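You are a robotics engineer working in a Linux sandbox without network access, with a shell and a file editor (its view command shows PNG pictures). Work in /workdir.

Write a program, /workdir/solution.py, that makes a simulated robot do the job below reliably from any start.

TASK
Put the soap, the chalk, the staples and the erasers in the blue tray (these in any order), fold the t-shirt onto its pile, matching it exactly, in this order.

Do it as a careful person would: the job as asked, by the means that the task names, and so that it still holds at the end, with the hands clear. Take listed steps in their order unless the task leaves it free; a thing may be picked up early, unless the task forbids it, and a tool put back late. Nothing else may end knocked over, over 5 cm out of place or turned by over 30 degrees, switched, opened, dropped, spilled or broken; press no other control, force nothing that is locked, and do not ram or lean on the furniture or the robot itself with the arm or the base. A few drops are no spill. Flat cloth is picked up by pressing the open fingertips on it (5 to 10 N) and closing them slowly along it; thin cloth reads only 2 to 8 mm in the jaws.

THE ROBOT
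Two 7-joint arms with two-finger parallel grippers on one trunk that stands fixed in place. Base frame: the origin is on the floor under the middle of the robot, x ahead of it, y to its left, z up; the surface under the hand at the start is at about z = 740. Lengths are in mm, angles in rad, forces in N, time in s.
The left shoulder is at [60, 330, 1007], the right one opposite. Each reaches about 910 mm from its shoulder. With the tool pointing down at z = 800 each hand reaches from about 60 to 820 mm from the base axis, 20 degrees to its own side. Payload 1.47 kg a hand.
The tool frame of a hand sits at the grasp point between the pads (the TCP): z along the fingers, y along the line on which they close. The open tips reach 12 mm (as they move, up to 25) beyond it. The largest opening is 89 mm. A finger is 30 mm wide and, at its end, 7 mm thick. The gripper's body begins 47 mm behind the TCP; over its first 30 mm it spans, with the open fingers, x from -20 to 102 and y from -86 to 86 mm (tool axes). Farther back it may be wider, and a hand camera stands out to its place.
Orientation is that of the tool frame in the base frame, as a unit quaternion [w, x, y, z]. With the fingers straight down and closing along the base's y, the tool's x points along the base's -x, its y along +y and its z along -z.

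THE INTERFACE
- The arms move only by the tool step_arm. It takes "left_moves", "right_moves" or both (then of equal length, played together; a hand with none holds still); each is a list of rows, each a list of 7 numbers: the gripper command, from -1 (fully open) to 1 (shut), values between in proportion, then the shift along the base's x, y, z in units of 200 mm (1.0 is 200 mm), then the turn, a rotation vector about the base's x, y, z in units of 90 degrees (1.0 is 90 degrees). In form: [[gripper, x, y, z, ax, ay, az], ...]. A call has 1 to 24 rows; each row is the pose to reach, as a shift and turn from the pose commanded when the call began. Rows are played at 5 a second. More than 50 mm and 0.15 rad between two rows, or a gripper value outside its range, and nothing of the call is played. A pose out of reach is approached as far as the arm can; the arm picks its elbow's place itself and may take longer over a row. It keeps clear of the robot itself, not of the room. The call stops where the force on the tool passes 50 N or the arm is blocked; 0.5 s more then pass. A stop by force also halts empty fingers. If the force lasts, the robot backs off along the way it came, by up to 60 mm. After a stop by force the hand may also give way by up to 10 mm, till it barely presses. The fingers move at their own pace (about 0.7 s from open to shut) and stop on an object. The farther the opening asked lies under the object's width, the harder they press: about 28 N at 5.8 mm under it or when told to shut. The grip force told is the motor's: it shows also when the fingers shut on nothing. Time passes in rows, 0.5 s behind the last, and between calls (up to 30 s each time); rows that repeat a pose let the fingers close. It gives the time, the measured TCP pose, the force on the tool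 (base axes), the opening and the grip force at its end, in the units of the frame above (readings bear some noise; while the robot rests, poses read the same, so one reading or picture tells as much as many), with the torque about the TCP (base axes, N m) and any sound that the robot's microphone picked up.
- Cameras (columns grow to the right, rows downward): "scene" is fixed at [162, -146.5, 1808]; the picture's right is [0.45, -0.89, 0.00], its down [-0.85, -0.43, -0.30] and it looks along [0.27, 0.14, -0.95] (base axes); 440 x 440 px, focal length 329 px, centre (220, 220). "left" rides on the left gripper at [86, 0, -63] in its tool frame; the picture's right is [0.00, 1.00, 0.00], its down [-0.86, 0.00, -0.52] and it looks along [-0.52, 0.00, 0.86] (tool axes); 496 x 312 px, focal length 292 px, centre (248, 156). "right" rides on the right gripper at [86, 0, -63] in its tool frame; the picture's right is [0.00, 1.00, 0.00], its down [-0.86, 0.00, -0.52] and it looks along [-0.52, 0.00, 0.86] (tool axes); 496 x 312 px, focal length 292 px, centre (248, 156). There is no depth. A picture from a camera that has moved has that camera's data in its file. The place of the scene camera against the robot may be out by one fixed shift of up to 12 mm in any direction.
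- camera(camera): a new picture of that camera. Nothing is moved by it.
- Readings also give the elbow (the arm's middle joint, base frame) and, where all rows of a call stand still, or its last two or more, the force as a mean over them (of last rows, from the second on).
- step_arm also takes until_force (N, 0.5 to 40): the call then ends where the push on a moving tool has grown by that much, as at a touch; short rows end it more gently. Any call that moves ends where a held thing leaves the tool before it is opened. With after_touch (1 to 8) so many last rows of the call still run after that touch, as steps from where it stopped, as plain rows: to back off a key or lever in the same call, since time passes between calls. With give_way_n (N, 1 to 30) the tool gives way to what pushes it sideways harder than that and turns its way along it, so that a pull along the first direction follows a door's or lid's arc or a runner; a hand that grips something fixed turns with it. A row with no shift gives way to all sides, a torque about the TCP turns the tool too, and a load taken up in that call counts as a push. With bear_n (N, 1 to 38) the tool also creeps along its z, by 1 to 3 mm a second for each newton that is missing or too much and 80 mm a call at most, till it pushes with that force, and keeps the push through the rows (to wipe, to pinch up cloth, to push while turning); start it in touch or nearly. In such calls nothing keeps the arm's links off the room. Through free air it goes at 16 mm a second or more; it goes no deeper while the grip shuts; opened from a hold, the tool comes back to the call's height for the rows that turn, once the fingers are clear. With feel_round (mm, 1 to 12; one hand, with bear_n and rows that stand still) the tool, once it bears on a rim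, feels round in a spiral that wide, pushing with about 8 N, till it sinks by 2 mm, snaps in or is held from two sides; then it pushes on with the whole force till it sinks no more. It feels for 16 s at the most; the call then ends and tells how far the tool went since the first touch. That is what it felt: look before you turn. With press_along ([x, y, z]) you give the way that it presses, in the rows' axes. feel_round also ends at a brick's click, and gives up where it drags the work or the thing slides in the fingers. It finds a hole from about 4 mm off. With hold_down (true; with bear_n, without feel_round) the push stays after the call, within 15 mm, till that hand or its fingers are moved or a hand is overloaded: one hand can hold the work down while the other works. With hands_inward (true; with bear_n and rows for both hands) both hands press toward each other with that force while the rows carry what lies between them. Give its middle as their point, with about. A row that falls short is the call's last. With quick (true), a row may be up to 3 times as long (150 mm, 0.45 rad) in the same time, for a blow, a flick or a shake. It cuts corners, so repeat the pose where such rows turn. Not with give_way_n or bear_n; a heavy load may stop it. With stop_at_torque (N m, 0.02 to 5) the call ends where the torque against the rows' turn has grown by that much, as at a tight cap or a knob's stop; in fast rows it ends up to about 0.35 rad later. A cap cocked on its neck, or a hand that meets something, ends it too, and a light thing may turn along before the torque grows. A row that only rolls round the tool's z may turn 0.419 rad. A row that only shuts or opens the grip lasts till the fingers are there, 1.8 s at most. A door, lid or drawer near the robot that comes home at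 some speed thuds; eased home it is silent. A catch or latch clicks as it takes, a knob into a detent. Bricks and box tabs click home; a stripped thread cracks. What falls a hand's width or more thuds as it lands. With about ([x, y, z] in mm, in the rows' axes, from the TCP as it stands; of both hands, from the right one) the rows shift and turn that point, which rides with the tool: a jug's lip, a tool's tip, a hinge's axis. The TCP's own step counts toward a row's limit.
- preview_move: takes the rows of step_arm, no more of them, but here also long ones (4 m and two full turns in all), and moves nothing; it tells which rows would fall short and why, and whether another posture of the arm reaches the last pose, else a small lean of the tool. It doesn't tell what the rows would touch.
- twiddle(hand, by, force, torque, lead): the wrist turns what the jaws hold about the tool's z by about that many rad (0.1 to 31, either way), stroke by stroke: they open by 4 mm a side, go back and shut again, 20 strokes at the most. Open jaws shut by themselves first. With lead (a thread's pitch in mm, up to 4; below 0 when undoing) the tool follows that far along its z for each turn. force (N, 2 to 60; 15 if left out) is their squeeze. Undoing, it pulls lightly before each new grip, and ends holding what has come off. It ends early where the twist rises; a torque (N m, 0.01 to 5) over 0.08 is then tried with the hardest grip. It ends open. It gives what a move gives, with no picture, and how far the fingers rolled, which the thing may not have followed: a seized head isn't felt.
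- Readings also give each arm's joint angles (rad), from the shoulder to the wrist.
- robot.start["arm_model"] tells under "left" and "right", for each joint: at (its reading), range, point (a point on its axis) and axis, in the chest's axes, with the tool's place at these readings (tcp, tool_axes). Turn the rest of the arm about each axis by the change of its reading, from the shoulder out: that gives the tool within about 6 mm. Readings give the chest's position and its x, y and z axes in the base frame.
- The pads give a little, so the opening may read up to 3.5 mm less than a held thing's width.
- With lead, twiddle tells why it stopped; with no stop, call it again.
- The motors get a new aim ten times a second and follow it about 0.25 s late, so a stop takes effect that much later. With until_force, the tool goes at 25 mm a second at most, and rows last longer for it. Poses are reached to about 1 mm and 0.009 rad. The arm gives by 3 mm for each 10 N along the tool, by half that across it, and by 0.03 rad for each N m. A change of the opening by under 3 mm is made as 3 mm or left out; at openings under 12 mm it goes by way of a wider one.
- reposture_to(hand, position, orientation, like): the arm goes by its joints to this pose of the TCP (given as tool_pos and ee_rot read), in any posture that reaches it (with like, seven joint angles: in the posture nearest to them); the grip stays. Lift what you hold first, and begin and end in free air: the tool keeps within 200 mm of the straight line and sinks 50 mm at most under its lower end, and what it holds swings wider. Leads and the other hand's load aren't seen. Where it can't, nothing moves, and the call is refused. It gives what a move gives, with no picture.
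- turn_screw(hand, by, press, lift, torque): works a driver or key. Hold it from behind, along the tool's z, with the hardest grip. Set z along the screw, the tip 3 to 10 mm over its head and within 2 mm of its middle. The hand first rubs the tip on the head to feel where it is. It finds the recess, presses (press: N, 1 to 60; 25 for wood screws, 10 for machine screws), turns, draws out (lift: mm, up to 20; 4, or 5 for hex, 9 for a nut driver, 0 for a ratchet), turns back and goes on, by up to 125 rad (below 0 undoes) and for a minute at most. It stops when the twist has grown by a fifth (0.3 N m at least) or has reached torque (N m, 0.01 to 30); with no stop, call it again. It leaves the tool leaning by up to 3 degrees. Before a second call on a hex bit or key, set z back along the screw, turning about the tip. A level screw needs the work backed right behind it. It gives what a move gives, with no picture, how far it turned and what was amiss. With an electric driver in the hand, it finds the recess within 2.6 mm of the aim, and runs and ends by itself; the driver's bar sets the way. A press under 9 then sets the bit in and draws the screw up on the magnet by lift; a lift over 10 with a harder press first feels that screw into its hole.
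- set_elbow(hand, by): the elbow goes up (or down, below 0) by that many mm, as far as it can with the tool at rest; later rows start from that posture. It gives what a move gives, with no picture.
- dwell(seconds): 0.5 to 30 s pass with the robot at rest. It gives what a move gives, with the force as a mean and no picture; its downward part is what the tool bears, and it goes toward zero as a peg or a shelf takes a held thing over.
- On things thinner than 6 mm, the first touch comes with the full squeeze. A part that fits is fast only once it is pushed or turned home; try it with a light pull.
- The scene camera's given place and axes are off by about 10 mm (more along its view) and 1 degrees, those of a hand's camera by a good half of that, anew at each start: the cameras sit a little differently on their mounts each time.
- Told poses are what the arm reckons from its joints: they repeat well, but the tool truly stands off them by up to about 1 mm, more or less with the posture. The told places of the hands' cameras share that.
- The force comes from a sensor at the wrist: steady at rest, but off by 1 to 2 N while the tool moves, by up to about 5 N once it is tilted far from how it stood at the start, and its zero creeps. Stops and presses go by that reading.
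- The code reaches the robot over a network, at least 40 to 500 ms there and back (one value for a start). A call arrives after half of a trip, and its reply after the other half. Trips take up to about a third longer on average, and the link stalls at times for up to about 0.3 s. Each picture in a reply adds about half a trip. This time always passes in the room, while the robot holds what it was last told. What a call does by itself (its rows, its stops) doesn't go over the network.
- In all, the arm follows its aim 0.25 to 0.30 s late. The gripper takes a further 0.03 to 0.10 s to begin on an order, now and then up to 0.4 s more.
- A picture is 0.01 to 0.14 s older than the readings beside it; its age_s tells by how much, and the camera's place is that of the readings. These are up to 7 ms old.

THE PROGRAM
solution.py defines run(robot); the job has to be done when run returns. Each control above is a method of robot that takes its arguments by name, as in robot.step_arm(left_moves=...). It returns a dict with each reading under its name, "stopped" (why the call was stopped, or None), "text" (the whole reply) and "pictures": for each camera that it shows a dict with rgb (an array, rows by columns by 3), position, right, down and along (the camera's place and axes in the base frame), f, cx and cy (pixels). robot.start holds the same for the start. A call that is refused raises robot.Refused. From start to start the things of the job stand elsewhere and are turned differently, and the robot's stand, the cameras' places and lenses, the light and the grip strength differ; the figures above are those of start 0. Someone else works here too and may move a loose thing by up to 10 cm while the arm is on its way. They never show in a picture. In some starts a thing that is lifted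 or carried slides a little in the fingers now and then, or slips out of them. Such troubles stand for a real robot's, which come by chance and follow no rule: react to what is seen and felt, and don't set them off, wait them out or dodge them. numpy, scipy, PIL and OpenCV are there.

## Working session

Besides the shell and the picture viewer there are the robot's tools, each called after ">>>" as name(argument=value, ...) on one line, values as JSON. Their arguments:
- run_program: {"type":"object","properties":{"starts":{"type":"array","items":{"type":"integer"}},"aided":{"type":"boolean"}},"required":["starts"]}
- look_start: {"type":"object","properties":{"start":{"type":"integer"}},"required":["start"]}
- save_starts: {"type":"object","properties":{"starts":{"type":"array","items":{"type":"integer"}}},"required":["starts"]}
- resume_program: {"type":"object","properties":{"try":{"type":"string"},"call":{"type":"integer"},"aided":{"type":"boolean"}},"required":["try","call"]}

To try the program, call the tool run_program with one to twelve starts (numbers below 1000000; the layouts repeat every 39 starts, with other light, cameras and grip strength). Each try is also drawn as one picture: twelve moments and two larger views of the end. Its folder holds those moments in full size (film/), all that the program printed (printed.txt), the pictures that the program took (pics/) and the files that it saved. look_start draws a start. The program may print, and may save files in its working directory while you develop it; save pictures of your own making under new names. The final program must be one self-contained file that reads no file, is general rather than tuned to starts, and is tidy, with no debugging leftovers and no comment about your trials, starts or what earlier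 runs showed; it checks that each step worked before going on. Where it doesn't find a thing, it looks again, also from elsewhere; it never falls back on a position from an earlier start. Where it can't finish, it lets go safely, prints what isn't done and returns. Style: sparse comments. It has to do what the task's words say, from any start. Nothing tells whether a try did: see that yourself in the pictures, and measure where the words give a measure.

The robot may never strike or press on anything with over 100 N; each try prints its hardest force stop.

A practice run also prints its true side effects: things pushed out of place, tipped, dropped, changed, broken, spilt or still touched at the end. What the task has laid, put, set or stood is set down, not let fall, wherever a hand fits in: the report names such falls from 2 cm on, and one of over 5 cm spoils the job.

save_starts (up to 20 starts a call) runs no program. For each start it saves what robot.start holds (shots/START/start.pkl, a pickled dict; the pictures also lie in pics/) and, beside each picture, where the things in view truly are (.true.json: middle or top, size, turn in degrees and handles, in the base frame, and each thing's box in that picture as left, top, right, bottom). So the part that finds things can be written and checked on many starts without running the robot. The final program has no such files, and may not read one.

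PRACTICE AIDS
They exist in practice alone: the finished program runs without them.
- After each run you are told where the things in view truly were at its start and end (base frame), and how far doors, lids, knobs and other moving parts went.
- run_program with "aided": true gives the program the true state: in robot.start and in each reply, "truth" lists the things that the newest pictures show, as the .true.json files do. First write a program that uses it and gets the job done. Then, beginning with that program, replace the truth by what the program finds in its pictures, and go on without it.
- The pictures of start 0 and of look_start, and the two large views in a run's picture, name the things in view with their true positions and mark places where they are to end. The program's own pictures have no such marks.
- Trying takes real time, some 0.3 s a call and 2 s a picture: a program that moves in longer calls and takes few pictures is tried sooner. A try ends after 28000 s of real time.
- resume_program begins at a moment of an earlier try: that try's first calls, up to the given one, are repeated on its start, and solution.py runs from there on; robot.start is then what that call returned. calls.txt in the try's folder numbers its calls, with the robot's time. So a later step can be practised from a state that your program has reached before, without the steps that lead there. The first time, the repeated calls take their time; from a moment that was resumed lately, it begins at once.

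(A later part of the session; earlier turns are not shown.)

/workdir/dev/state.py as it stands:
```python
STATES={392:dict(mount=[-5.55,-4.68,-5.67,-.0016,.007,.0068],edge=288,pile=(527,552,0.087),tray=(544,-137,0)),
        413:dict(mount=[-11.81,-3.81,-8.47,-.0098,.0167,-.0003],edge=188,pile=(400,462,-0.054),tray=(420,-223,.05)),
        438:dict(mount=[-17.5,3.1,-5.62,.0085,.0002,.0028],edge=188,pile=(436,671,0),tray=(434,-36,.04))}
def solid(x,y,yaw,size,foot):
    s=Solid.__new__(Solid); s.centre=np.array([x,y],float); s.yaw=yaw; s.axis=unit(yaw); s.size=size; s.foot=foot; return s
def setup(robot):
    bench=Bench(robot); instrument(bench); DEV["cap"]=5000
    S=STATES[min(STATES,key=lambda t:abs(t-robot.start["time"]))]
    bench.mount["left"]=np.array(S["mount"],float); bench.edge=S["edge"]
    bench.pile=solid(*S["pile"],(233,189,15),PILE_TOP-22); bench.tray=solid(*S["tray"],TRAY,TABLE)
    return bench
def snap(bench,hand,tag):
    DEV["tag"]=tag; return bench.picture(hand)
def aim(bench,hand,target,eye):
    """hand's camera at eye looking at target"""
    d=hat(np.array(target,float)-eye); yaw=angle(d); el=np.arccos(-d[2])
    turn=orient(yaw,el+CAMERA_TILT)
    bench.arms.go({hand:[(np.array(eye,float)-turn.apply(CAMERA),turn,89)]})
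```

```bash
cd /workdir; ls; ls src dev; wc -l src/*.py; cat dev/build.sh dev/bx.sh
```

```text
__pycache__
dev
pics
runs
shots
solution.py
src
start0
v
dev:
b2.py
base.py
build.sh
bx.sh
col.py
common.py
e1.py
e2.py
e3.py
e4.py
e5.py
e6.py
instr.py
kin.py
m.py
mock.py
run1.py
sheet.py
src_old
state.py
t1.py
t2.py
t3.py
t4.py
t5.py
t6.py
t7.py
t8.py
vis.py

src:
a_head.py
b_arms.py
c_see.py
d_outline.py
e_bench.py
f_boxes.py
g_hold.py
h_spread.py
i_board.py
j_fold.py
   75 src/a_head.py
  141 src/b_arms.py
  202 src/c_see.py
   79 src/d_outline.py
   92 src/e_bench.py
  143 src/f_boxes.py
  185 src/g_hold.py
  136 src/h_spread.py
   72 src/i_board.py
   70 src/j_fold.py
 1195 total
cd /workdir; cat src/[a-k]_*.py dev/instr.py $1 > solution.py; python3 -m py_compile solution.py
cd /workdir; cat src/[a-k]_*.py dev/instr.py dev/state.py dev/common.py $1 > solution.py; python3 -m py_compile solution.py
```

```bash
cd /workdir; cat src/a_head.py src/b_arms.py
```

```text
"""Puts four boxes into the blue tray, then spreads, folds and stacks the t-shirt.

Lengths are in mm and angles in rad, in the base frame.
"""
from copy import copy

import cv2
import numpy as np
from scipy import ndimage as ndi
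from scipy.optimize import least_squares
from scipy.spatial.transform import Rotation as Rot

HANDS = ("left", "right")
SIDE = {"left": 1, "right": -1}
SHOULDER = {"left": np.array([60.0, 330, 1007]), "right": np.array([60.0, -330, 1007])}
EASY_POSTURE = [0.2, -0.3, 0, 1.6, 0, 1.3, 0]
TIP = 24.0  # shut fingertips beyond the TCP
WRIST_REACH = 628.0
TABLE = 740.0

BOXES = {"soap": (72, 46, 28), "chalk": (84, 40, 24), "staples": (64, 36, 26), "erasers": (70, 42, 30)}
TRAY = (270, 150, 30)
BOARD = (280, 220, 8)
FOLDED = (229, 189, 21)
PILE_TOP = TABLE + 50


class Failed(Exception):
    """A step that could not be done."""


# ---------------------------------------------------------------- geometry

def wrap(a):
    return (a + np.pi) % (2 * np.pi) - np.pi


def nearest_half_turn(a, ref):
    return ref + wrap(2 * (a - ref)) / 2


def at(xy, z):
    return np.array([xy[0], xy[1], z], float)


def unit(a):
    return np.array([np.cos(a), np.sin(a)])


def angle(v):
    return float(np.arctan2(v[1], v[0]))


def norm(v):
    return float(np.linalg.norm(v))


def hat(v):
    return np.asarray(v, float) / max(norm(v), 1e-9)


def perp(v):
    return np.array([-v[1], v[0]])


def turned(v, a):
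    return v[0] * unit(a) + v[1] * perp(unit(a))


def cuboid(centre, yaw, size, foot):
    u = unit(yaw)
    return np.array([at(centre + i * u * size[0] / 2 + j * perp(u) * size[1] / 2, foot + k * size[2])
                     for k in (0, 1) for i, j in ((1, 1), (-1, 1), (-1, -1), (1, -1))])


# ---------------------------------------------------------------- moving

def bearing(hand, p):
    return angle(np.asarray(p[:2]) - SHOULDER[hand][:2])


def radius(hand, p):
    return norm(np.asarray(p[:2]) - SHOULDER[hand][:2])


def orient(yaw, tilt=0.0, toward=None):
    """Fingers down, camera on the side yaw, then the fingertips swung by tilt toward a heading."""
    axis = at(perp(unit(yaw if toward is None else toward)), 0)
    return Rot.from_rotvec(-tilt * axis) * Rot.from_euler("z", yaw) * Rot.from_quat([1, 0, 0, 0])


def in_reach(hand, tip, turn):
    z = turn.apply([0, 0, 1.0])
    wrist = np.asarray(tip) - (247 + TIP) * z - SHOULDER[hand]
    along = wrist @ z
    return np.hypot(along, norm(wrist - along * z) - 76) < WRIST_REACH


def reaching(hand, tip, turn, least=0.0):
    """The pose at tip, leaning outward from turn by no more than the arm's reach demands."""
    axis = at(perp(unit(bearing(hand, tip))), 0)
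    for tilt in np.arange(least, 1.2, 0.02):
        leaning = Rot.from_rotvec(-tilt * axis) * turn
        if in_reach(hand, tip, leaning):
            break
    return np.array(tip, float), leaning


def upright(hand, tip, yaw):
    return reaching(hand, tip, orient(yaw))


def level_grasp(hand, tip, yaw, freedom):
    """The yaw and tilt nearest to the wish at which both fingertips meet the table, or None."""
    options = []
    for change in np.arange(-freedom, freedom + 0.01, 0.1):
        outward = np.cos(yaw + change - bearing(hand, tip)) > 0
        for tilt in np.arange(0, 0.8, 0.04) if outward else -np.arange(0, 0.4, 0.04):
            if in_reach(hand, tip, orient(yaw + change, tilt)):
                options.append((abs(change) + 1.2 * abs(tilt), yaw + change, tilt))
                break
    return min(options)[1:] if options else None


def subdivide(keys, steps):
    """Rows between the keys, so that no entry changes by more than its step."""
    keys = np.array(keys, float)
    rows = []
    for a, b in zip(keys[:-1], keys[1:]):
        n = max(1, int(np.ceil(np.max(abs(b - a) / steps))))
        rows += [a + (b - a) * k / n for k in range(1, n + 1)]
    return rows


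class Arms:
    """Moves the hands through waypoints (fingertip, orientation, opening); None keeps the former value."""

    def __init__(self, robot):
        self.robot, self.state = robot, robot.start
        self.gap = {hand: 89.0 for hand in HANDS}
        self.sync()

    def sync(self):
        self.tcp = {h: np.array(self.state[h + "_tool_pos"], float) for h in HANDS}
        self.turn = {h: Rot.from_quat(np.roll(self.state[h + "_ee_rot"], -1)) for h in HANDS}

    def tip(self, hand):
        return self.tcp[hand] + self.turn[hand].apply([0, 0, TIP])

    def opening(self, hand):
        return self.state[hand + "_opening"]

    def go(self, routes, step=46.0, pause=0, **options):
        """Tells whether the whole way was played."""
        now = {h: (self.tip(h), self.turn[h], self.gap[h]) for h in routes}
        rows = {h: [] for h in routes}
        for k in range(max(map(len, routes.values()))):
            goal, n = {}, 1
            for h, route in routes.items():
                wish = tuple(route[min(k, len(route) - 1)]) + (None,) * 2
                goal[h] = tuple(old if new is None else new for old, new in zip(now[h], wish))
                swing = (goal[h][1] * now[h][1].inv()).magnitude()
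                n = max(n, int(np.ceil((norm(goal[h][0] - now[h][0]) + TIP * swing) / step)), int(np.ceil(swing / 0.145)))
            for h in routes:
                (p, start, _), (q, end, gap) = now[h], goal[h]
                for f in np.arange(1, n + 1) / n:
                    turn = Rot.from_rotvec((end * start.inv()).as_rotvec() * f) * start
                    rows[h].append((p + f * (q - p) - turn.apply([0, 0, TIP]), turn, gap))
            now = goal
        return self.play({h: r + r[-1:] * pause for h, r in rows.items()}, options)

    def play(self, rows, options):
        for first in range(0, max(map(len, rows.values())), 24):
            moves = {}
            for h in rows:
                part = rows[h][first:first + 24]
                moves[h + "_moves"] = [[float(v) for v in (np.clip(1 - gap / 44.5, -1, 1), *(p - self.tcp[h]) / 200,
                                                           *(turn * self.turn[h].inv()).as_rotvec() / (np.pi / 2))]
                                       for p, turn, gap in part]
                self.tcp[h], self.turn[h], self.gap[h] = part[-1]
            try:
                self.state = self.robot.step_arm(**moves, **options)
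                cut_short = self.state["stopped"] or "out of reach" in self.state["text"]
            except self.robot.Refused:
                cut_short = True
            if cut_short or options:
                self.sync()
            if cut_short:
                return False
        return True

    def grip(self, hands, gap, **options):
        return self.go({h: [(None, None, gap)] for h in hands}, **options)

    def rise(self, hands, z):
        low = [h for h in hands if self.tip(h)[2] < z - 5]
        return not low or self.go({h: [(at(self.tip(h), z),)] for h in low})

    def reposture(self, hand, tip, turn):
        try:
            self.state = self.robot.reposture_to(
                hand=hand, position=[float(v) for v in tip - turn.apply([0, 0, TIP])],
                orientation=[float(v) for v in np.roll(turn.as_quat(), 1)], like=EASY_POSTURE)
        except self.robot.Refused:
            return False
        self.sync()
        return not self.state["stopped"]

    def is_cramped(self, hand):
        joints = self.state[hand + "_joint angles"]
        return abs(joints[2]) > 1.1 or abs(joints[4]) > 1.4 or joints[5] < 0.3

    def picture(self, hand):
        return self.robot.camera(camera=hand)["pictures"][hand]
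```

```bash
cd /workdir; cat src/c_see.py src/d_outline.py
```

```text
# ---------------------------------------------------------------- seeing

def remount(picture, mount):
    """The picture with its camera's place corrected by a small shift and turn in the camera's axes."""
    axes = np.array([picture["right"], picture["down"], picture["along"]], float).T
    true = axes @ Rot.from_rotvec(mount[3:]).as_matrix()
    return dict(picture, position=picture["position"] + axes @ mount[:3],
                right=true[:, 0], down=true[:, 1], along=true[:, 2])


def project(picture, points):
    d = np.asarray(points, float) - picture["position"]
    depth = np.maximum(d @ picture["along"], 1.0)
    return np.stack([picture["cx"] + picture["f"] * (d @ picture["right"]) / depth,
                     picture["cy"] + picture["f"] * (d @ picture["down"]) / depth], -1)


def disc(radius):
    n = 2 * int(round(radius)) + 1
    return cv2.getStructuringElement(cv2.MORPH_ELLIPSE, (n, n))


class TopView:
    """A picture laid onto a level plane, with colours taken relative to the table's wood."""

    def __init__(self, picture, centre, half, z=TABLE + 5, step=2.0):
        self.picture, self.z, self.step = picture, z, step
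        half = np.broadcast_to(half, 2)
        self.origin = np.asarray(centre[:2], float) - half
        self.xy = self.origin + step * np.stack(np.meshgrid(*[np.arange(2 * h / step) for h in half], indexing="ij"), -1)
        rgb = cv2.GaussianBlur(picture["rgb"].astype(np.float32), (0, 0), 0.7) + 4
        r, g, b = np.log(rgb).transpose(2, 0, 1)
        tone = np.dstack([r - g, b - g, g])
        wood = (r - g > 0.1) & (r - g < 0.5) & (b - g < -0.15) & (b - g > -0.6) & (g > 3.8)
        tone -= np.median(tone[wood], axis=0) if wood.sum() > 2000 else np.float32([0.22, -0.34, 4.7])
        fingers = (tone[..., 2] < -0.8) & (tone[..., 0] > -0.33) & (tone[..., 1] < 0.5)
        fingers[:int(0.62 * len(fingers))] = False
        clear = ~ndi.binary_dilation(ndi.binary_opening(fingers, disc(4)), iterations=2)
        uv = project(picture, np.dstack([self.xy, np.full(self.xy.shape[:2], z)])).astype(np.float32) - 0.5
        self.seen = cv2.remap(clear.astype(np.uint8), uv, None, cv2.INTER_NEAREST) > 0
        self.red, self.blue, self.light = cv2.remap(tone, uv, None, cv2.INTER_LINEAR).transpose(2, 0, 1)

    def colour(self, name):
        r, b, light = self.red, self.blue, self.light
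        return self.seen & {
            "wood": lambda: (abs(r) < 0.1) & (abs(b) < 0.13) & (light > -0.9),
            "teal": lambda: (r < -0.42) & (b > -0.2 * r - 0.02) & (b < 0.48),
            "orange": lambda: (r > 0.04) & (b < -0.12) & (r - b > 0.4),
            "white": lambda: (r > -0.32) & (r < -0.09) & (b > 0.14) & (b < 0.45) & (light > -0.2),
            "blue": lambda: (b > 0.55) & (r < -0.25),
            "soap": lambda: (r < -0.3) & (b < 0.12),
            "chalk": lambda: (b < -0.2) & (r < 0.0) & (r > -0.3),
            "staples": lambda: (r > 0.2) & (b > 0.0),
        }[name]()

    def onto(self, points):
        """Where points in space appear on the plane."""
        eye = self.picture["position"]
        d = np.asarray(points, float) - eye
        return eye[:2] + d[..., :2] * (self.z - eye[2]) / d[..., 2:]

    def raised(self, xy, z):
        """Where something that appears at xy lies if its height is z."""
        eye = self.picture["position"]
        return eye[:2] + (xy - eye[:2]) * (z - eye[2]) / (self.z - eye[2])

    def area_of(self, corners):
        cells = np.round((self.onto(corners) - self.origin)[:, ::-1] / self.step).astype(np.int32)
        return cv2.fillConvexPoly(np.zeros(self.seen.shape, np.uint8), cv2.convexHull(cells), 1) > 0

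    def blobs(self, mask, least, gap=0.0):
        """Connected parts of at least so many square mm, largest first."""
        mask = mask.astype(np.uint8)
        if gap:
            mask = cv2.morphologyEx(mask, cv2.MORPH_CLOSE, disc(gap / 2 / self.step))
        labels, _ = ndi.label(cv2.morphologyEx(mask, cv2.MORPH_OPEN, disc(max(1, 2 / self.step))))
        areas = np.bincount(labels.ravel())[1:] * self.step ** 2
        return [labels == i + 1 for i in np.argsort(-areas) if areas[i] >= least]

    def is_cut(self, blob):
        return bool((ndi.binary_dilation(blob, iterations=2) & ~ndi.binary_erosion(self.seen)).any())


class Solid:
    """The block of a given size whose outline best fits a blob."""

    WAYS = np.array([unit(a) for a in np.arange(32) * np.pi / 16]).T

    def __init__(self, view, blob, size, foot, rounded=0.0):
        points = view.xy[blob]
        extent = (points @ self.WAYS).max(0) + view.step / 2
        _, (w, h), degrees = cv2.minAreaRect(points.astype(np.float32))
        guess = [*view.raised(points.mean(0), foot + size[2] / 2), np.radians(degrees + (90 if h > w else 0))]

        core = (size[0] - 2 * rounded, size[1] - 2 * rounded, size[2])

        def misfit(q):
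            beyond = view.onto(cuboid(q[:2], q[2], core, foot)) @ self.WAYS + rounded - extent
            top, whole = beyond[4:].max(0), beyond.max(0)  # a shaded side may be missing from the blob
            return np.where(abs(top) < abs(whole), top, whole)

        fit = least_squares(misfit, guess, loss="soft_l1", f_scale=2.0, x_scale=[1, 1, 0.02])
        self.size, self.foot, self.error = size, foot, float(np.sqrt(np.mean(fit.fun ** 2)))
        self.place(fit.x[:2], nearest_half_turn(fit.x[2], 0.0))

    def place(self, centre, yaw):
        self.centre, self.yaw, self.axis = np.array(centre, float), yaw, unit(yaw)

    def corners(self, margin=0.0):
        size = (self.size[0] + 2 * margin, self.size[1] + 2 * margin, self.size[2])
        return cuboid(self.centre, self.yaw, size, self.foot)

    def local(self, points):
        return (np.asarray(points)[..., :2] - self.centre) @ np.array([self.axis, perp(self.axis)]).T


def find_box(view, name):
    """The box of that name, lying on any of its faces, or None."""
    a, b, c = BOXES[name]
    found = []
    for blob in view.blobs(view.colour("white" if name == "erasers" else name), 500, gap=14):
        if blob.sum() * view.step ** 2 > 9000 or view.is_cut(blob):
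            continue
        if name == "erasers" and (view.blue[ndi.binary_fill_holes(blob)] > 0.42).mean() < 0.02:
            continue
        for size, doubt in (((a, b, c), 0.0), ((a, c, b), 0.7), ((b, c, a), 1.0)):
            box = Solid(view, blob, size, TABLE)
            found.append((box.error + doubt, box))
    error, box = min(found, key=lambda f: f[0], default=(np.inf, None))
    return box if error < 5.5 else None


def find_tray(view):
    for blob in view.blobs(view.colour("blue"), 15000, gap=8):
        tray = Solid(view, blob, TRAY, TABLE, rounded=12)
        if tray.error < 7 and not view.is_cut(blob):
            return tray
    return None


def find_print(view, cloth):
    """The middle of the printed sun and the way from the hills to it (toward the collar), or None."""
    suns = view.blobs(view.colour("white") & cloth, 500)
    hills = view.colour("orange") & cloth
    if not suns or hills.sum() * view.step ** 2 < 900:
        return None
    sun = view.xy[suns[0]].mean(0)
    return sun, hat(sun - view.xy[hills].mean(0))


def find_pile(view, within=True):
    """The stack of folded shirts, its axis pointing to the collars, or None."""
    for blob in view.blobs((view.colour("teal") | view.colour("orange")) & within, 25000, gap=8):
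        blob = ndi.binary_fill_holes(blob)
        pile = Solid(view, blob, (FOLDED[0] + 4, FOLDED[1], 15), PILE_TOP - 22, rounded=35)
        mark = find_print(view, blob)
        if mark and pile.error < 11 and not view.is_cut(blob):
            pile.place(pile.centre, nearest_half_turn(pile.yaw, angle(mark[1])))
            return pile
    return None


def find_board(view, pile):
    """The board under the pile, or None."""
    inside = view.area_of(pile.corners(-40))
    for blob in view.blobs(view.seen & ~view.colour("wood") & view.area_of(cuboid(pile.centre, pile.yaw, (350, 270, 0), TABLE)), 40000):
        board = Solid(view, ndi.binary_fill_holes(blob), BOARD, TABLE)
        if (blob & inside).any() and board.error < 6:
            board.place(board.centre, nearest_half_turn(board.yaw, pile.yaw))
            return board
    return None


def find_table_edge(view):
    """The least x at which the table is seen."""
    wood = view.blobs(view.colour("wood"), 0)[0]
    first = view.xy[wood.argmax(0)[wood.any(0)], 0]
    return float(np.percentile(view.raised(first, TABLE)[:, 0], 12))


def fit_mount(sightings):
    """How the hand's camera sits off its told place, from things seen in several pictures.

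    A sighting is (name, picture, the thing's middle as that picture alone gives it).
    """
    names = sorted({name for name, _, _ in sightings})
    pixels = [project(picture, point) for _, picture, point in sightings]
    spread = np.array([4.0] * 3 + [0.007] * 3)

    def misfit(q):
        places = dict(zip(names, q[6:].reshape(-1, 2)))
        errors = [project(remount(picture, q[:6] * spread), at(places[name], point[2])) - pixel
                  for (name, picture, point), pixel in zip(sightings, pixels)]
        return np.concatenate([np.ravel(errors) / 0.4, q[:6] / 2])

    guess = [np.mean([point[:2] for n, _, point in sightings if n == name], axis=0) for name in names]
    q = np.concatenate([np.zeros(6), np.ravel(guess)])
    for loss in ("soft_l1", "cauchy"):
        q = least_squares(misfit, q, loss=loss, f_scale=2.0).x
    return q[:6] * spread


class Outline:
    """The shirt as it lies: its rim every 2 mm anticlockwise, the outward normals and its print."""

    def __init__(self, view, cloth):
        self.view, self.cloth = view, cloth
        self.points = view.xy[cloth]
        self.centre, self.area = self.points.mean(0), cloth.sum() * view.step ** 2
        cells = max(cv2.findContours(cloth.astype(np.uint8), cv2.RETR_EXTERNAL, cv2.CHAIN_APPROX_NONE)[0], key=len)[:, 0]
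        rim = ndi.gaussian_filter1d(view.xy[cells[:, 1], cells[:, 0]], 1.5, axis=0, mode="wrap")
        if np.sum(rim[:, 0] * np.roll(rim[:, 1], -1) - rim[:, 1] * np.roll(rim[:, 0], -1)) < 0:
            rim = rim[::-1]
        rim = np.vstack([rim, rim[:1]])
        length = np.r_[0, np.cumsum(np.linalg.norm(np.diff(rim, axis=0), axis=1))]
        self.rim = np.stack([np.interp(np.arange(0, length[-1], 2.0), length, rim[:, k]) for k in (0, 1)], 1)
        way = np.roll(self.rim, -7, 0) - np.roll(self.rim, 7, 0)
        self.normal = np.stack([way[:, 1], -way[:, 0]], 1) / np.linalg.norm(way, axis=1)[:, None]
        self.mark = find_print(view, cloth)
        self.hills = view.xy[view.colour("orange") & cloth]

    def point(self, i):
        return self.rim[i % len(self.rim)]

    def farthest(self, p):
        return int(np.argmax(np.linalg.norm(self.rim - p, axis=1)))

    def closest(self, p):
        return int(np.argmin(np.linalg.norm(self.rim - p, axis=1)))

    def frame(self, origin, up):
        """The cloth's points as distances along up and to the left of it."""
        return ((self.points - origin) @ np.array([up, perp(up)]).T).T

    def end_of(self, origin, way):
        """The last point of cloth on the line through origin."""
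        along, aside = self.frame(origin, way)
        on_line = abs(aside) < 6
        if not on_line.any():
            raise Failed("the shirt does not lie where it was laid")
        return origin + way * along[on_line].max()

    def collar(self):
        """The rim index of the middle of the neck's notch, and how unlike a notch it is."""
        rim = self.rim @ [1, 1j]
        i, k = np.arange(len(rim))[:, None], np.arange(21, 33)

        def on(j):
            return rim[j % len(rim)]

        a, b = on(i - k), on(i + k)
        chord = (b - a) / abs(b - a)
        traits = [(abs(b - a) - 103) / 6]
        traits += [(((on(i + j * k // 2) - a) / chord).imag - depth) / 2.5 for j, depth in ((-1, 8.5), (0, 11.5), (1, 8.5))]
        for n in (8, 30):
            traits += [(np.angle((on(i + k + n) - b) / chord) - 0.52) / 0.15, (np.angle((a - on(i - k - n)) / chord) + 0.52) / 0.15]
        unlike = np.sqrt(np.mean(np.square(traits), axis=0)).min(1)
        return int(unlike.argmin()), float(unlike.min())

    def shows_front(self, collar):
        """Whether the sun is seen, or the deep seam of the front neckline below that rim index."""
        neck, left = self.point(collar), hat(self.point(collar + 26) - self.point(collar - 26))
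        view = TopView(self.view.picture, neck, 100, step=1.0)
        t = np.linspace(-1, 1, 21)
        depth, sag, skew = np.mgrid[26:63:1.5, 11:28:2, -10:11:2].reshape(3, -1, 1)

        def light(offset):
            xy = neck + 32 * t[:, None] * left + (depth - sag * t ** 2 + skew * t + offset)[..., None] * perp(left)
            return ndi.map_coordinates(view.light, (xy - view.origin).T, order=1)

        return bool(self.mark) or np.percentile((light(-7) + light(7)) / 2 - light(0), 20, axis=0).max() > 0.024


def find_shirt(view, pile):
    teal = view.colour("teal") | view.colour("orange")
    if pile:
        teal &= ~view.area_of(cuboid(pile.centre, pile.yaw, (FOLDED[0] + 36, FOLDED[1] + 26, 42), PILE_TOP - 42))
    blobs = view.blobs(teal, 9000, gap=6)
    return Outline(view, ndi.binary_fill_holes(blobs[0])) if blobs else None
```

```bash
cd /workdir; cat src/e_bench.py src/f_boxes.py src/g_hold.py
```

```text
# ---------------------------------------------------------------- the workplace

PARK = {"left": (np.array([400.0, 450, 1000]), orient(0, 0.1)),
        "right": (np.array([400.0, -330, 1000]), orient(0.2, 0.1))}
CAMERA = np.array([86.0, 0, -63 - TIP])  # from the fingertips, in the tool's axes
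CAMERA_TILT = 0.544


class Bench:
    """The arms, their cameras and where the tray, the pile and the table's edge are."""

    def __init__(self, robot):
        self.arms = Arms(robot)
        self.mount = {hand: np.zeros(6) for hand in HANDS}
        self.tray = self.pile = self.board = self.home = self.edge = None

    def picture(self, hand):
        return remount(self.arms.picture(hand), self.mount[hand])

    def park(self, hand):
        self.arms.rise([hand], 860)
        self.settle({hand: PARK[hand]})

    def settle(self, poses):
        """Brings empty hands to poses in free air, in an easy posture."""
        arms = self.arms
        routes = {h: [(at(arms.tip(h), max(arms.tip(h)[2], 840)),), (*pose, 89)] for h, pose in poses.items()}
        arrived = arms.go(routes)
        for h, pose in poses.items():
            if arms.is_cramped(h) or not arrived:
                arms.rise([h], 950)
                arms.reposture(h, *pose)
        if not arrived:
            arms.grip(poses, 89)

    def look_down(self, xy, z=1320, yaw=0.0):
        """A picture straight down from the left hand, with the right one out of the way."""
        turn = orient(yaw, CAMERA_TILT)
        eye = at(xy, z)
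        while not in_reach("left", eye - turn.apply(CAMERA), turn):
            eye += 10 * hat(SHOULDER["left"] - eye)
        self.settle({"left": (eye - turn.apply(CAMERA), turn), "right": PARK["right"]})
        return self.picture("left")

    @staticmethod
    def overview(picture):
        return TopView(picture, (520, 220), (400, 680), z=TABLE + 15, step=1.5)

    def survey(self):
        for hand, y in (("left", 250), ("right", -250)):
            self.arms.reposture(hand, np.array([450.0, y, 1030]), orient(0, 0.3))
        first = self.look_down((450, 220), 1330)
        view = self.overview(first)
        boxes = [box.centre for box in (find_box(view, name) for name in BOXES) if box]
        x, y = np.mean(boxes, axis=0) if boxes else (380, 220)
        pictures = [first,
                    self.look_down((x + 50, y - 20), 1280, np.pi / 2),
                    self.look_down((x + 110, y + 340), 1220),
                    self.look_down((x + 110, y - 260), 1250),
                    self.look_down((x + 50, y), 1200, -np.pi / 2)]
        sightings = []
        for picture in pictures:
            view = self.overview(picture)
            for name in BOXES:
                box = find_box(view, name)
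                if box:
                    sightings.append((name, picture, at(box.centre, TABLE + box.size[2] / 2)))
        if sightings:
            self.mount["left"] = fit_mount(sightings)
        views = [self.overview(remount(picture, self.mount["left"])) for picture in pictures]
        self.edge = min(map(find_table_edge, views))
        self.pile = find_pile(views[2]) or self.search(find_pile, (x + 150, y + 350))
        self.tray = find_tray(views[3]) or self.search(find_tray, (x + 150, y - 300))

    def find_home(self):
        """Notes where the pile and its board stand before they are moved."""
        self.pile = self.search(find_pile, self.pile.centre, 1250) or self.pile
        self.board = find_board(self.last_view, self.pile) or self.search(lambda view: find_board(view, self.pile), self.pile.centre)
        if not self.board:
            raise Failed("the pile's board is not to be seen")
        self.home = copy(self.board)

    def search(self, find, xy, z=1280):
        """Looks for a thing from above xy, then from places around it."""
        for shift in ((0, 0), (-80, 0), (0, 150), (0, -150), (120, 0)):
            self.last_view = self.overview(self.look_down(np.add(xy, shift), z))
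            thing = find(self.last_view)
            if thing:
                return thing
        return None


# ---------------------------------------------------------------- the boxes

CARRY_HEIGHT = TABLE + 48
FINGER_ROOM = 17.0


def in_tray(tray, box):
    return bool((abs(tray.local(box.corners())) < np.array(TRAY[:2]) / 2 + 2).all())


def free_slot(tray, box, others):
    """The nearest place in the tray where the box fits crosswise, with room for the fingers."""
    rims = [np.linspace(c[k], c[(k + 1) % 4], 12) for c in (tray.local(o.corners()) for o in others) for k in range(4)]
    taken = np.vstack(rims) if rims else np.full((1, 2), 1e4)
    half = np.array([box.size[1], box.size[0]]) / 2
    inner = np.array(TRAY[:2]) / 2 - 3
    slots = []
    for a in np.arange(-110, 111, 2.0):
        for b in (0, -12, 12, -22, 22):
            walls = inner - np.abs([a, b]) - half + [0, 10]
            room = min(walls.min(), (abs(taken - [a, b]) - half + [0, 8]).max(1).min())
            slots.append((-min(room, FINGER_ROOM), a + abs(b), a, b))
    lack, _, a, b = min(slots)
    if -lack < 9:
        raise Failed("no room is left in the tray")
    return tray.centre + a * tray.axis + b * perp(tray.axis)


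def box_grasp(hand, box, slot, tray):
    """Yaws for taking and setting down, and one tilt with which both are in reach, or None."""
    across = -SIDE[hand] * np.pi / 2
    take, put = nearest_half_turn(box.yaw, across), nearest_half_turn(tray.yaw + np.pi / 2, across)
    for tilt in np.arange(0, 0.5, 0.05):
        if all(in_reach(hand, at(xy, TABLE + 5), orient(yaw, tilt)) for xy, yaw in ((box.centre, take), (slot, put))):
            return take, put, tilt
    return None


def close_look(bench, hand, name, around):
    return find_box(TopView(bench.picture(hand), around, 220, z=TABLE + 15, step=1.0), name)


def take_box(bench, hand, name, box, slot):
    """Grips the box, following it if it is moved meanwhile. Returns it as last seen, or None."""
    arms = bench.arms
    for _ in range(5):
        grasp = box_grasp(hand, box, slot, bench.tray)
        if not grasp:
            return None
        yaw, _, tilt = grasp
        turn = orient(yaw, tilt)
        goal = at(box.centre, TABLE + 7 + 15 * np.sin(tilt))
        if not arms.go({hand: [(goal - turn.apply([0, 0, 100]), turn, 89)]}):
            return None
        seen = close_look(bench, hand, name, box.centre)
        if not seen:
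            arms.go({hand: [(at(box.centre, TABLE + 240), orient(yaw, 0.15))]})
            box = close_look(bench, hand, name, box.centre)
            if not box:
                return None
            continue
        moved, box = norm(seen.centre - box.centre) > 25 or abs(np.sin(seen.yaw - box.yaw)) > 0.3, seen
        if moved:
            continue
        turn = orient(nearest_half_turn(box.yaw, yaw), tilt)
        goal = at(box.centre, goal[2])
        arms.go({hand: [(goal - turn.apply([0, 0, box.size[2] + 8]), turn, box.size[1] + 30)]})
        if arms.go({hand: [(goal,)]}, until_force=8):
            arms.grip([hand], 0)
            if abs(arms.opening(hand) - box.size[1]) < 6:
                return box
            arms.grip([hand], max(box.size[1], arms.opening(hand)) + 20)
        arms.rise([hand], TABLE + 100)
    return None


def set_down(arms, hand, z, width):
    arms.go({hand: [(at(arms.tip(hand), z),)]}, until_force=5)
    arms.grip([hand], width + 10)
    arms.rise([hand], TABLE + 110)


def stow_box(bench, name, box, others):
    """Carries one box, low over the table, into the tray. Returns where it was left there, or None."""
    arms, tray = bench.arms, bench.tray
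    slot = free_slot(tray, box, others)
    grasps = {h: box_grasp(h, box, slot, tray) for h in HANDS}
    able = [h for h in HANDS if grasps[h]]
    if not able:
        raise Failed(f"the {name} is out of reach")
    hand = min(able, key=lambda h: grasps[h][2] + max(radius(h, box.centre), radius(h, slot)) / 1000)
    bench.park("left" if hand == "right" else "right")
    arms.go({hand: [upright(hand, at((arms.tip(hand)[:2] + box.centre) / 2, 940), grasps[hand][0] / 2)]})
    box = take_box(bench, hand, name, box, slot)
    if not box:
        arms.rise([hand], TABLE + 150)
        return None
    start, take = arms.tip(hand), arms.turn[hand]
    _, yaw, tilt = box_grasp(hand, box, slot, tray) or grasps[hand]
    z = CARRY_HEIGHT + start[2] - TABLE - 7
    corner = (start[0], min(start[1], slot[1] + 130))
    carried = arms.go({hand: [(at(start, z),), (at(corner, z),), (at(slot, z), orient(yaw, tilt))]})
    if arms.opening(hand) < box.size[1] - 8:
        arms.rise([hand], TABLE + 150)
        return None
    view = TopView(bench.picture(hand), slot, 150, z=TABLE + 4, step=1.0)
    if not carried or (view.colour("wood") & view.area_of(tray.corners(-12)[:4])).sum() > 600:
        arms.go({hand: [(at(corner, z), take), (at(start, z),)]})
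        set_down(arms, hand, start[2] - 2, box.size[1])
        return None
    set_down(arms, hand, start[2] + 1, box.size[1])
    box.centre, box.yaw = slot, yaw
    return box


def look_for_boxes(bench):
    tray = bench.tray
    row = np.array([bench.edge + 190, tray.centre[1]])
    boxes = {}
    for shift in ((0, 110), (0, 380), (-90, 60), (-90, 330), (150, 200), (0, 560)):
        view = bench.overview(bench.look_down(row + shift, 1300))
        bench.tray = find_tray(view) or bench.tray
        boxes.update({name: find_box(view, name) for name in BOXES if not boxes.get(name)})
        if all(boxes.values()):
            break
    return {name: box for name, box in boxes.items() if box}


def stow_boxes(bench):
    """Returns the names of the boxes that are not seen in the tray in the end."""
    for attempt in range(9):
        boxes = look_for_boxes(bench)
        stowed = {name: box for name, box in boxes.items() if in_tray(bench.tray, box)}
        if len(stowed) == len(boxes) or attempt == 8:
            break
        for name in sorted(set(boxes) - set(stowed), key=lambda n: -boxes[n].centre[1]):
            placed = stow_box(bench, name, boxes[name], list(stowed.values()))
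            if not placed:
                break
            stowed[name] = placed
    return [name for name in BOXES if name not in stowed]


# ---------------------------------------------------------------- handling cloth

TUNE = dict(slow=0, shoulder=58, bite=76, line=95, pitch=1.0, travel=260)


def work_centre(bench):
    """The middle of the free table between the tray and the pile."""
    right = bench.tray.corners()[:, 1].max()
    left = bench.home.centre[1] - BOARD[1] / 2 + 10
    return np.array([max(bench.edge, 260) + 250, (left + right) / 2])


def look_at_shirt(bench, centre=None):
    home = work_centre(bench)
    centre, shirt = home if centre is None else centre, None
    for z, shift in ((1320, (-60, -200)), (1380, (-60, 200)), (1380, (150, 0))):
        view = TopView(bench.look_down(centre, z), centre, 420)
        seen = find_shirt(view, bench.pile)
        if seen and not view.is_cut(seen.cloth):
            return seen
        shirt = seen or shirt
        centre = (seen.points.min(0) + seen.points.max(0)) / 2 - [40, 0] if seen else home + shift
    if not shirt:
        raise Failed("the t-shirt is not to be seen")
    return shirt


def is_free(bench, xy, yaw, width):
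    """Whether open fingers can come down on the table here."""
    pads = cuboid(xy, yaw, (30, width + 16, 0), TABLE)
    pads = np.vstack([pads[:4], (pads[:4] + np.roll(pads[:4], 1, 0)) / 2])
    clear = [(abs(thing.local(pads)) - np.array(thing.size[:2]) / 2).max(1).min() > margin
             for thing, margin in ((bench.tray, 6), (bench.pile, 12))]
    return all(clear) and pads[:, 0].min() > bench.edge - 8


def pinch(bench, grasps, width, least=0.9, z=TABLE + 6):
    """Presses the open fingertips on the cloth and shuts them; a hand that gets too little tries again.

    A grasp is (xy, yaw, tilt).
    """
    arms, routes, goals = bench.arms, {}, {}
    for hand, (xy, yaw, tilt) in grasps.items():
        turn, now = orient(yaw, tilt), arms.tip(hand)
        goals[hand] = goal = at(xy, z + 15 * abs(np.sin(tilt)))
        halfway = upright(hand, at((now[:2] + xy) / 2 + [0, 50 * SIDE[hand]], max(900, (now[2] + 820) / 2)), yaw / 2)
        routes[hand] = [halfway, (goal - turn.apply([0, 0, 70]), turn, width), (goal,)]
    for force in (7, 9, 11):
        if not arms.go(routes):
            break
        gaps = [*np.arange(width, 13, -9), 0] if TUNE["slow"] else [0]
        arms.go({h: [(None, None, gap) for gap in gaps] for h in routes}, bear_n=force)
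        empty = [h for h in routes if arms.opening(h) < least]
        if not empty or force == 11 and holds(arms, empty):
            return True
        if width < 76 and all(is_free(bench, *grasps[h][:2], width + 12) for h in empty):
            width += 12
        arms.grip(empty, 24)
        routes = {h: [(goals[h] + [0, 0, 30],), (None, None, width), (goals[h],)] for h in empty}
    let_go(arms, grasps)
    return False


def holds(arms, hands):
    return all(arms.opening(hand) >= 0.9 for hand in hands)


def let_go(arms, hands, gap=28, away=(0, 0)):
    """Opens low over the table and draws the fingers off the cloth."""
    high = [h for h in hands if arms.tip(h)[2] > PILE_TOP + 60]
    if any(holds(arms, [h]) for h in high):
        arms.go({h: [reaching(h, at(arms.tip(h), PILE_TOP + 40), arms.turn[h])] for h in high})
    arms.grip(hands, gap)
    back = {h: arms.tip(h) + at(away, 0) - arms.turn[h].apply([0, 0, 35]) for h in hands}
    arms.go({h: [(back[h],), (back[h] + [0, 0, 50],)] for h in hands})


def carry_one(arms, keys, **options):
    """Moves the left hand through keys (x, y, z, yaw)."""
    route = [upright("left", key[:3], key[3]) for key in subdivide(keys, [130, 130, 130, 0.8])]
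    return arms.go({"left": route}, **options) and holds(arms, ["left"])


def span_line(left, right):
    return np.pi / 2 + wrap(angle(left - right) - np.pi / 2)


class Span:
    """Cloth held between both hands.

    Its pose is (x, y, z, line, length, pitch): the line runs from the right hand to the left one,
    and the pitch swings the fingertips about it, toward its left.
    """

    def __init__(self, bench, grasps, lean=0.0):
        self.arms, self.grasps, self.lean = bench.arms, grasps, {"left": 0.0, "right": lean}
        left, right = grasps["left"][0], grasps["right"][0]
        line = span_line(left, right)
        self.twist = {h: grasps[h][1] - line for h in HANDS}
        self.pose = np.array([*(left + right) / 2, TABLE + 6, line, norm(left - right), 0.0])

    @classmethod
    def take(cls, bench, pairs, width=44, freedom=1.0):
        """Pinches the best of the choices (left spot, right spot, line at the end).

        A spot is (xy, the way the fingers close).
        """
        plans = []
        for left_spot, right_spot, last_line in pairs:
            a, b = left_spot[0], right_spot[0]
            line, length = span_line(a, b), norm(a - b)
            crossing = max(bearing("left", a) - line, line - np.pi - bearing("right", b)) + 130 / max(length, 130)
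            if crossing > 0.3:
                continue
            options = {h: cls.ways(bench, h, spot, line, last_line, width, freedom) for h, spot in zip(HANDS, (left_spot, right_spot))}
            for cost_l, inward_l, left in options["left"]:
                for cost_r, inward_r, right in options["right"]:
                    crowding = (inward_l + inward_r) * 105 + 90 - length
                    if crowding < 20:
                        cost = cost_l + cost_r + 0.3 * abs(line - 1.7) + max(crowding + 60, 0) / 100 + 4 * max(crossing + 0.2, 0)
                        plans.append((cost, {"left": left, "right": right}))
        if not plans:
            return None
        grasps = min(plans, key=lambda plan: plan[0])[1]
        return cls(bench, grasps) if pinch(bench, grasps, width) else None

    @staticmethod
    def ways(bench, hand, spot, line, last_line, width, freedom):
        """The ways to pinch a spot, as (cost, how far the camera points at the other hand, grasp)."""
        xy, closing = spot
        ways = []
        for quarter in (-1, 1):
            wish = bearing(hand, xy) + wrap(angle(closing) + quarter * np.pi / 2 - bearing(hand, xy))
            for change in (0, -0.4 * freedom, 0.4 * freedom):
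                grasp = level_grasp(hand, at(xy, TABLE + 5), wish + change, freedom - abs(change))
                if not grasp or not is_free(bench, xy, grasp[0], width):
                    continue
                yaw, tilt = grasp
                rolls = np.array([yaw - bearing(hand, xy), yaw + last_line - line - bearing(hand, work_centre(bench))])
                roll = abs(rolls - 0.15 * SIDE[hand]).max()
                if roll < 2.55:
                    cost = abs(yaw - wish) + 1.2 * abs(tilt) + 0.15 * roll ** 2
                    ways.append((cost, max(-SIDE[hand] * np.cos(yaw - line), 0), (xy, yaw, tilt)))
        return ways

    def hand_pose(self, hand, row):
        _, _, z, line, length, pitch = row
        tip = at(row[:2] + SIDE[hand] * unit(line) * length / 2, z)
        duck = np.clip(0.65 - line, 0, 0.65)  # keeps the right wrist from under the left forearm
        if hand == "left":
            pitch, duck = pitch * (1 - duck / 0.65), 0.0
        turn = Rot.from_rotvec(pitch * at(unit(line), 0)) * orient(self.twist[hand] + line, self.lean[hand])
        return reaching(hand, tip, turn, max(duck - abs(pitch), 0))

    def carry(self, keys, **options):
        rows = subdivide([self.pose, *keys], [120, 120, 120, 0.4, 200, 0.4])
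        self.pose = rows[-1]
        done = self.arms.go({h: [self.hand_pose(h, row) for row in rows] for h in HANDS}, **options)
        return (done or "until_force" in options) and holds(self.arms, HANDS)

    def tighten(self, most):
        """Moves the hands apart until the cloth pulls."""
        held = self.carry([[*self.pose[:4], most, self.pose[5]]], until_force=3)
        self.pose[4] = norm(self.arms.tip("left") - self.arms.tip("right"))
        return held

    def hang(self, xy, z, line, length):
        here = self.pose
        slack = min(length, here[4]) - 5
        keys = [[*(here[:2] + xy) / 2, (TABLE + z) / 2 + 45, (here[3] + line) / 2, slack, 0], [*xy, z, line, slack, 0]]
        return self.carry(keys, pause=1) and self.tighten(length)

    def hang_and_lay(self, start, end, lines, drop, length, pitch=0.0):
        """Lifts the cloth clear, then trails it from start to end, so that it comes to lie smooth."""
        way, top = hat(end - start), TABLE + drop + 35
        done = self.hang(start, top, lines[0], length)
        taut, pitch = self.pose[4], -pitch * np.sign(way @ perp(unit(lines[1])))
        laid = [[*start + 30 * way, top - 55, lines[0], taut, 0],
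                [*end - 100 * way, TABLE + 55, lines[1], taut, pitch],
                [*end, TABLE + 14 + 8 * abs(pitch), lines[1], taut, pitch]]
        done = done and self.carry(laid, step=40)
        let_go(self.arms, HANDS, away=(10 - 15 * abs(pitch)) * way)
        return done
```

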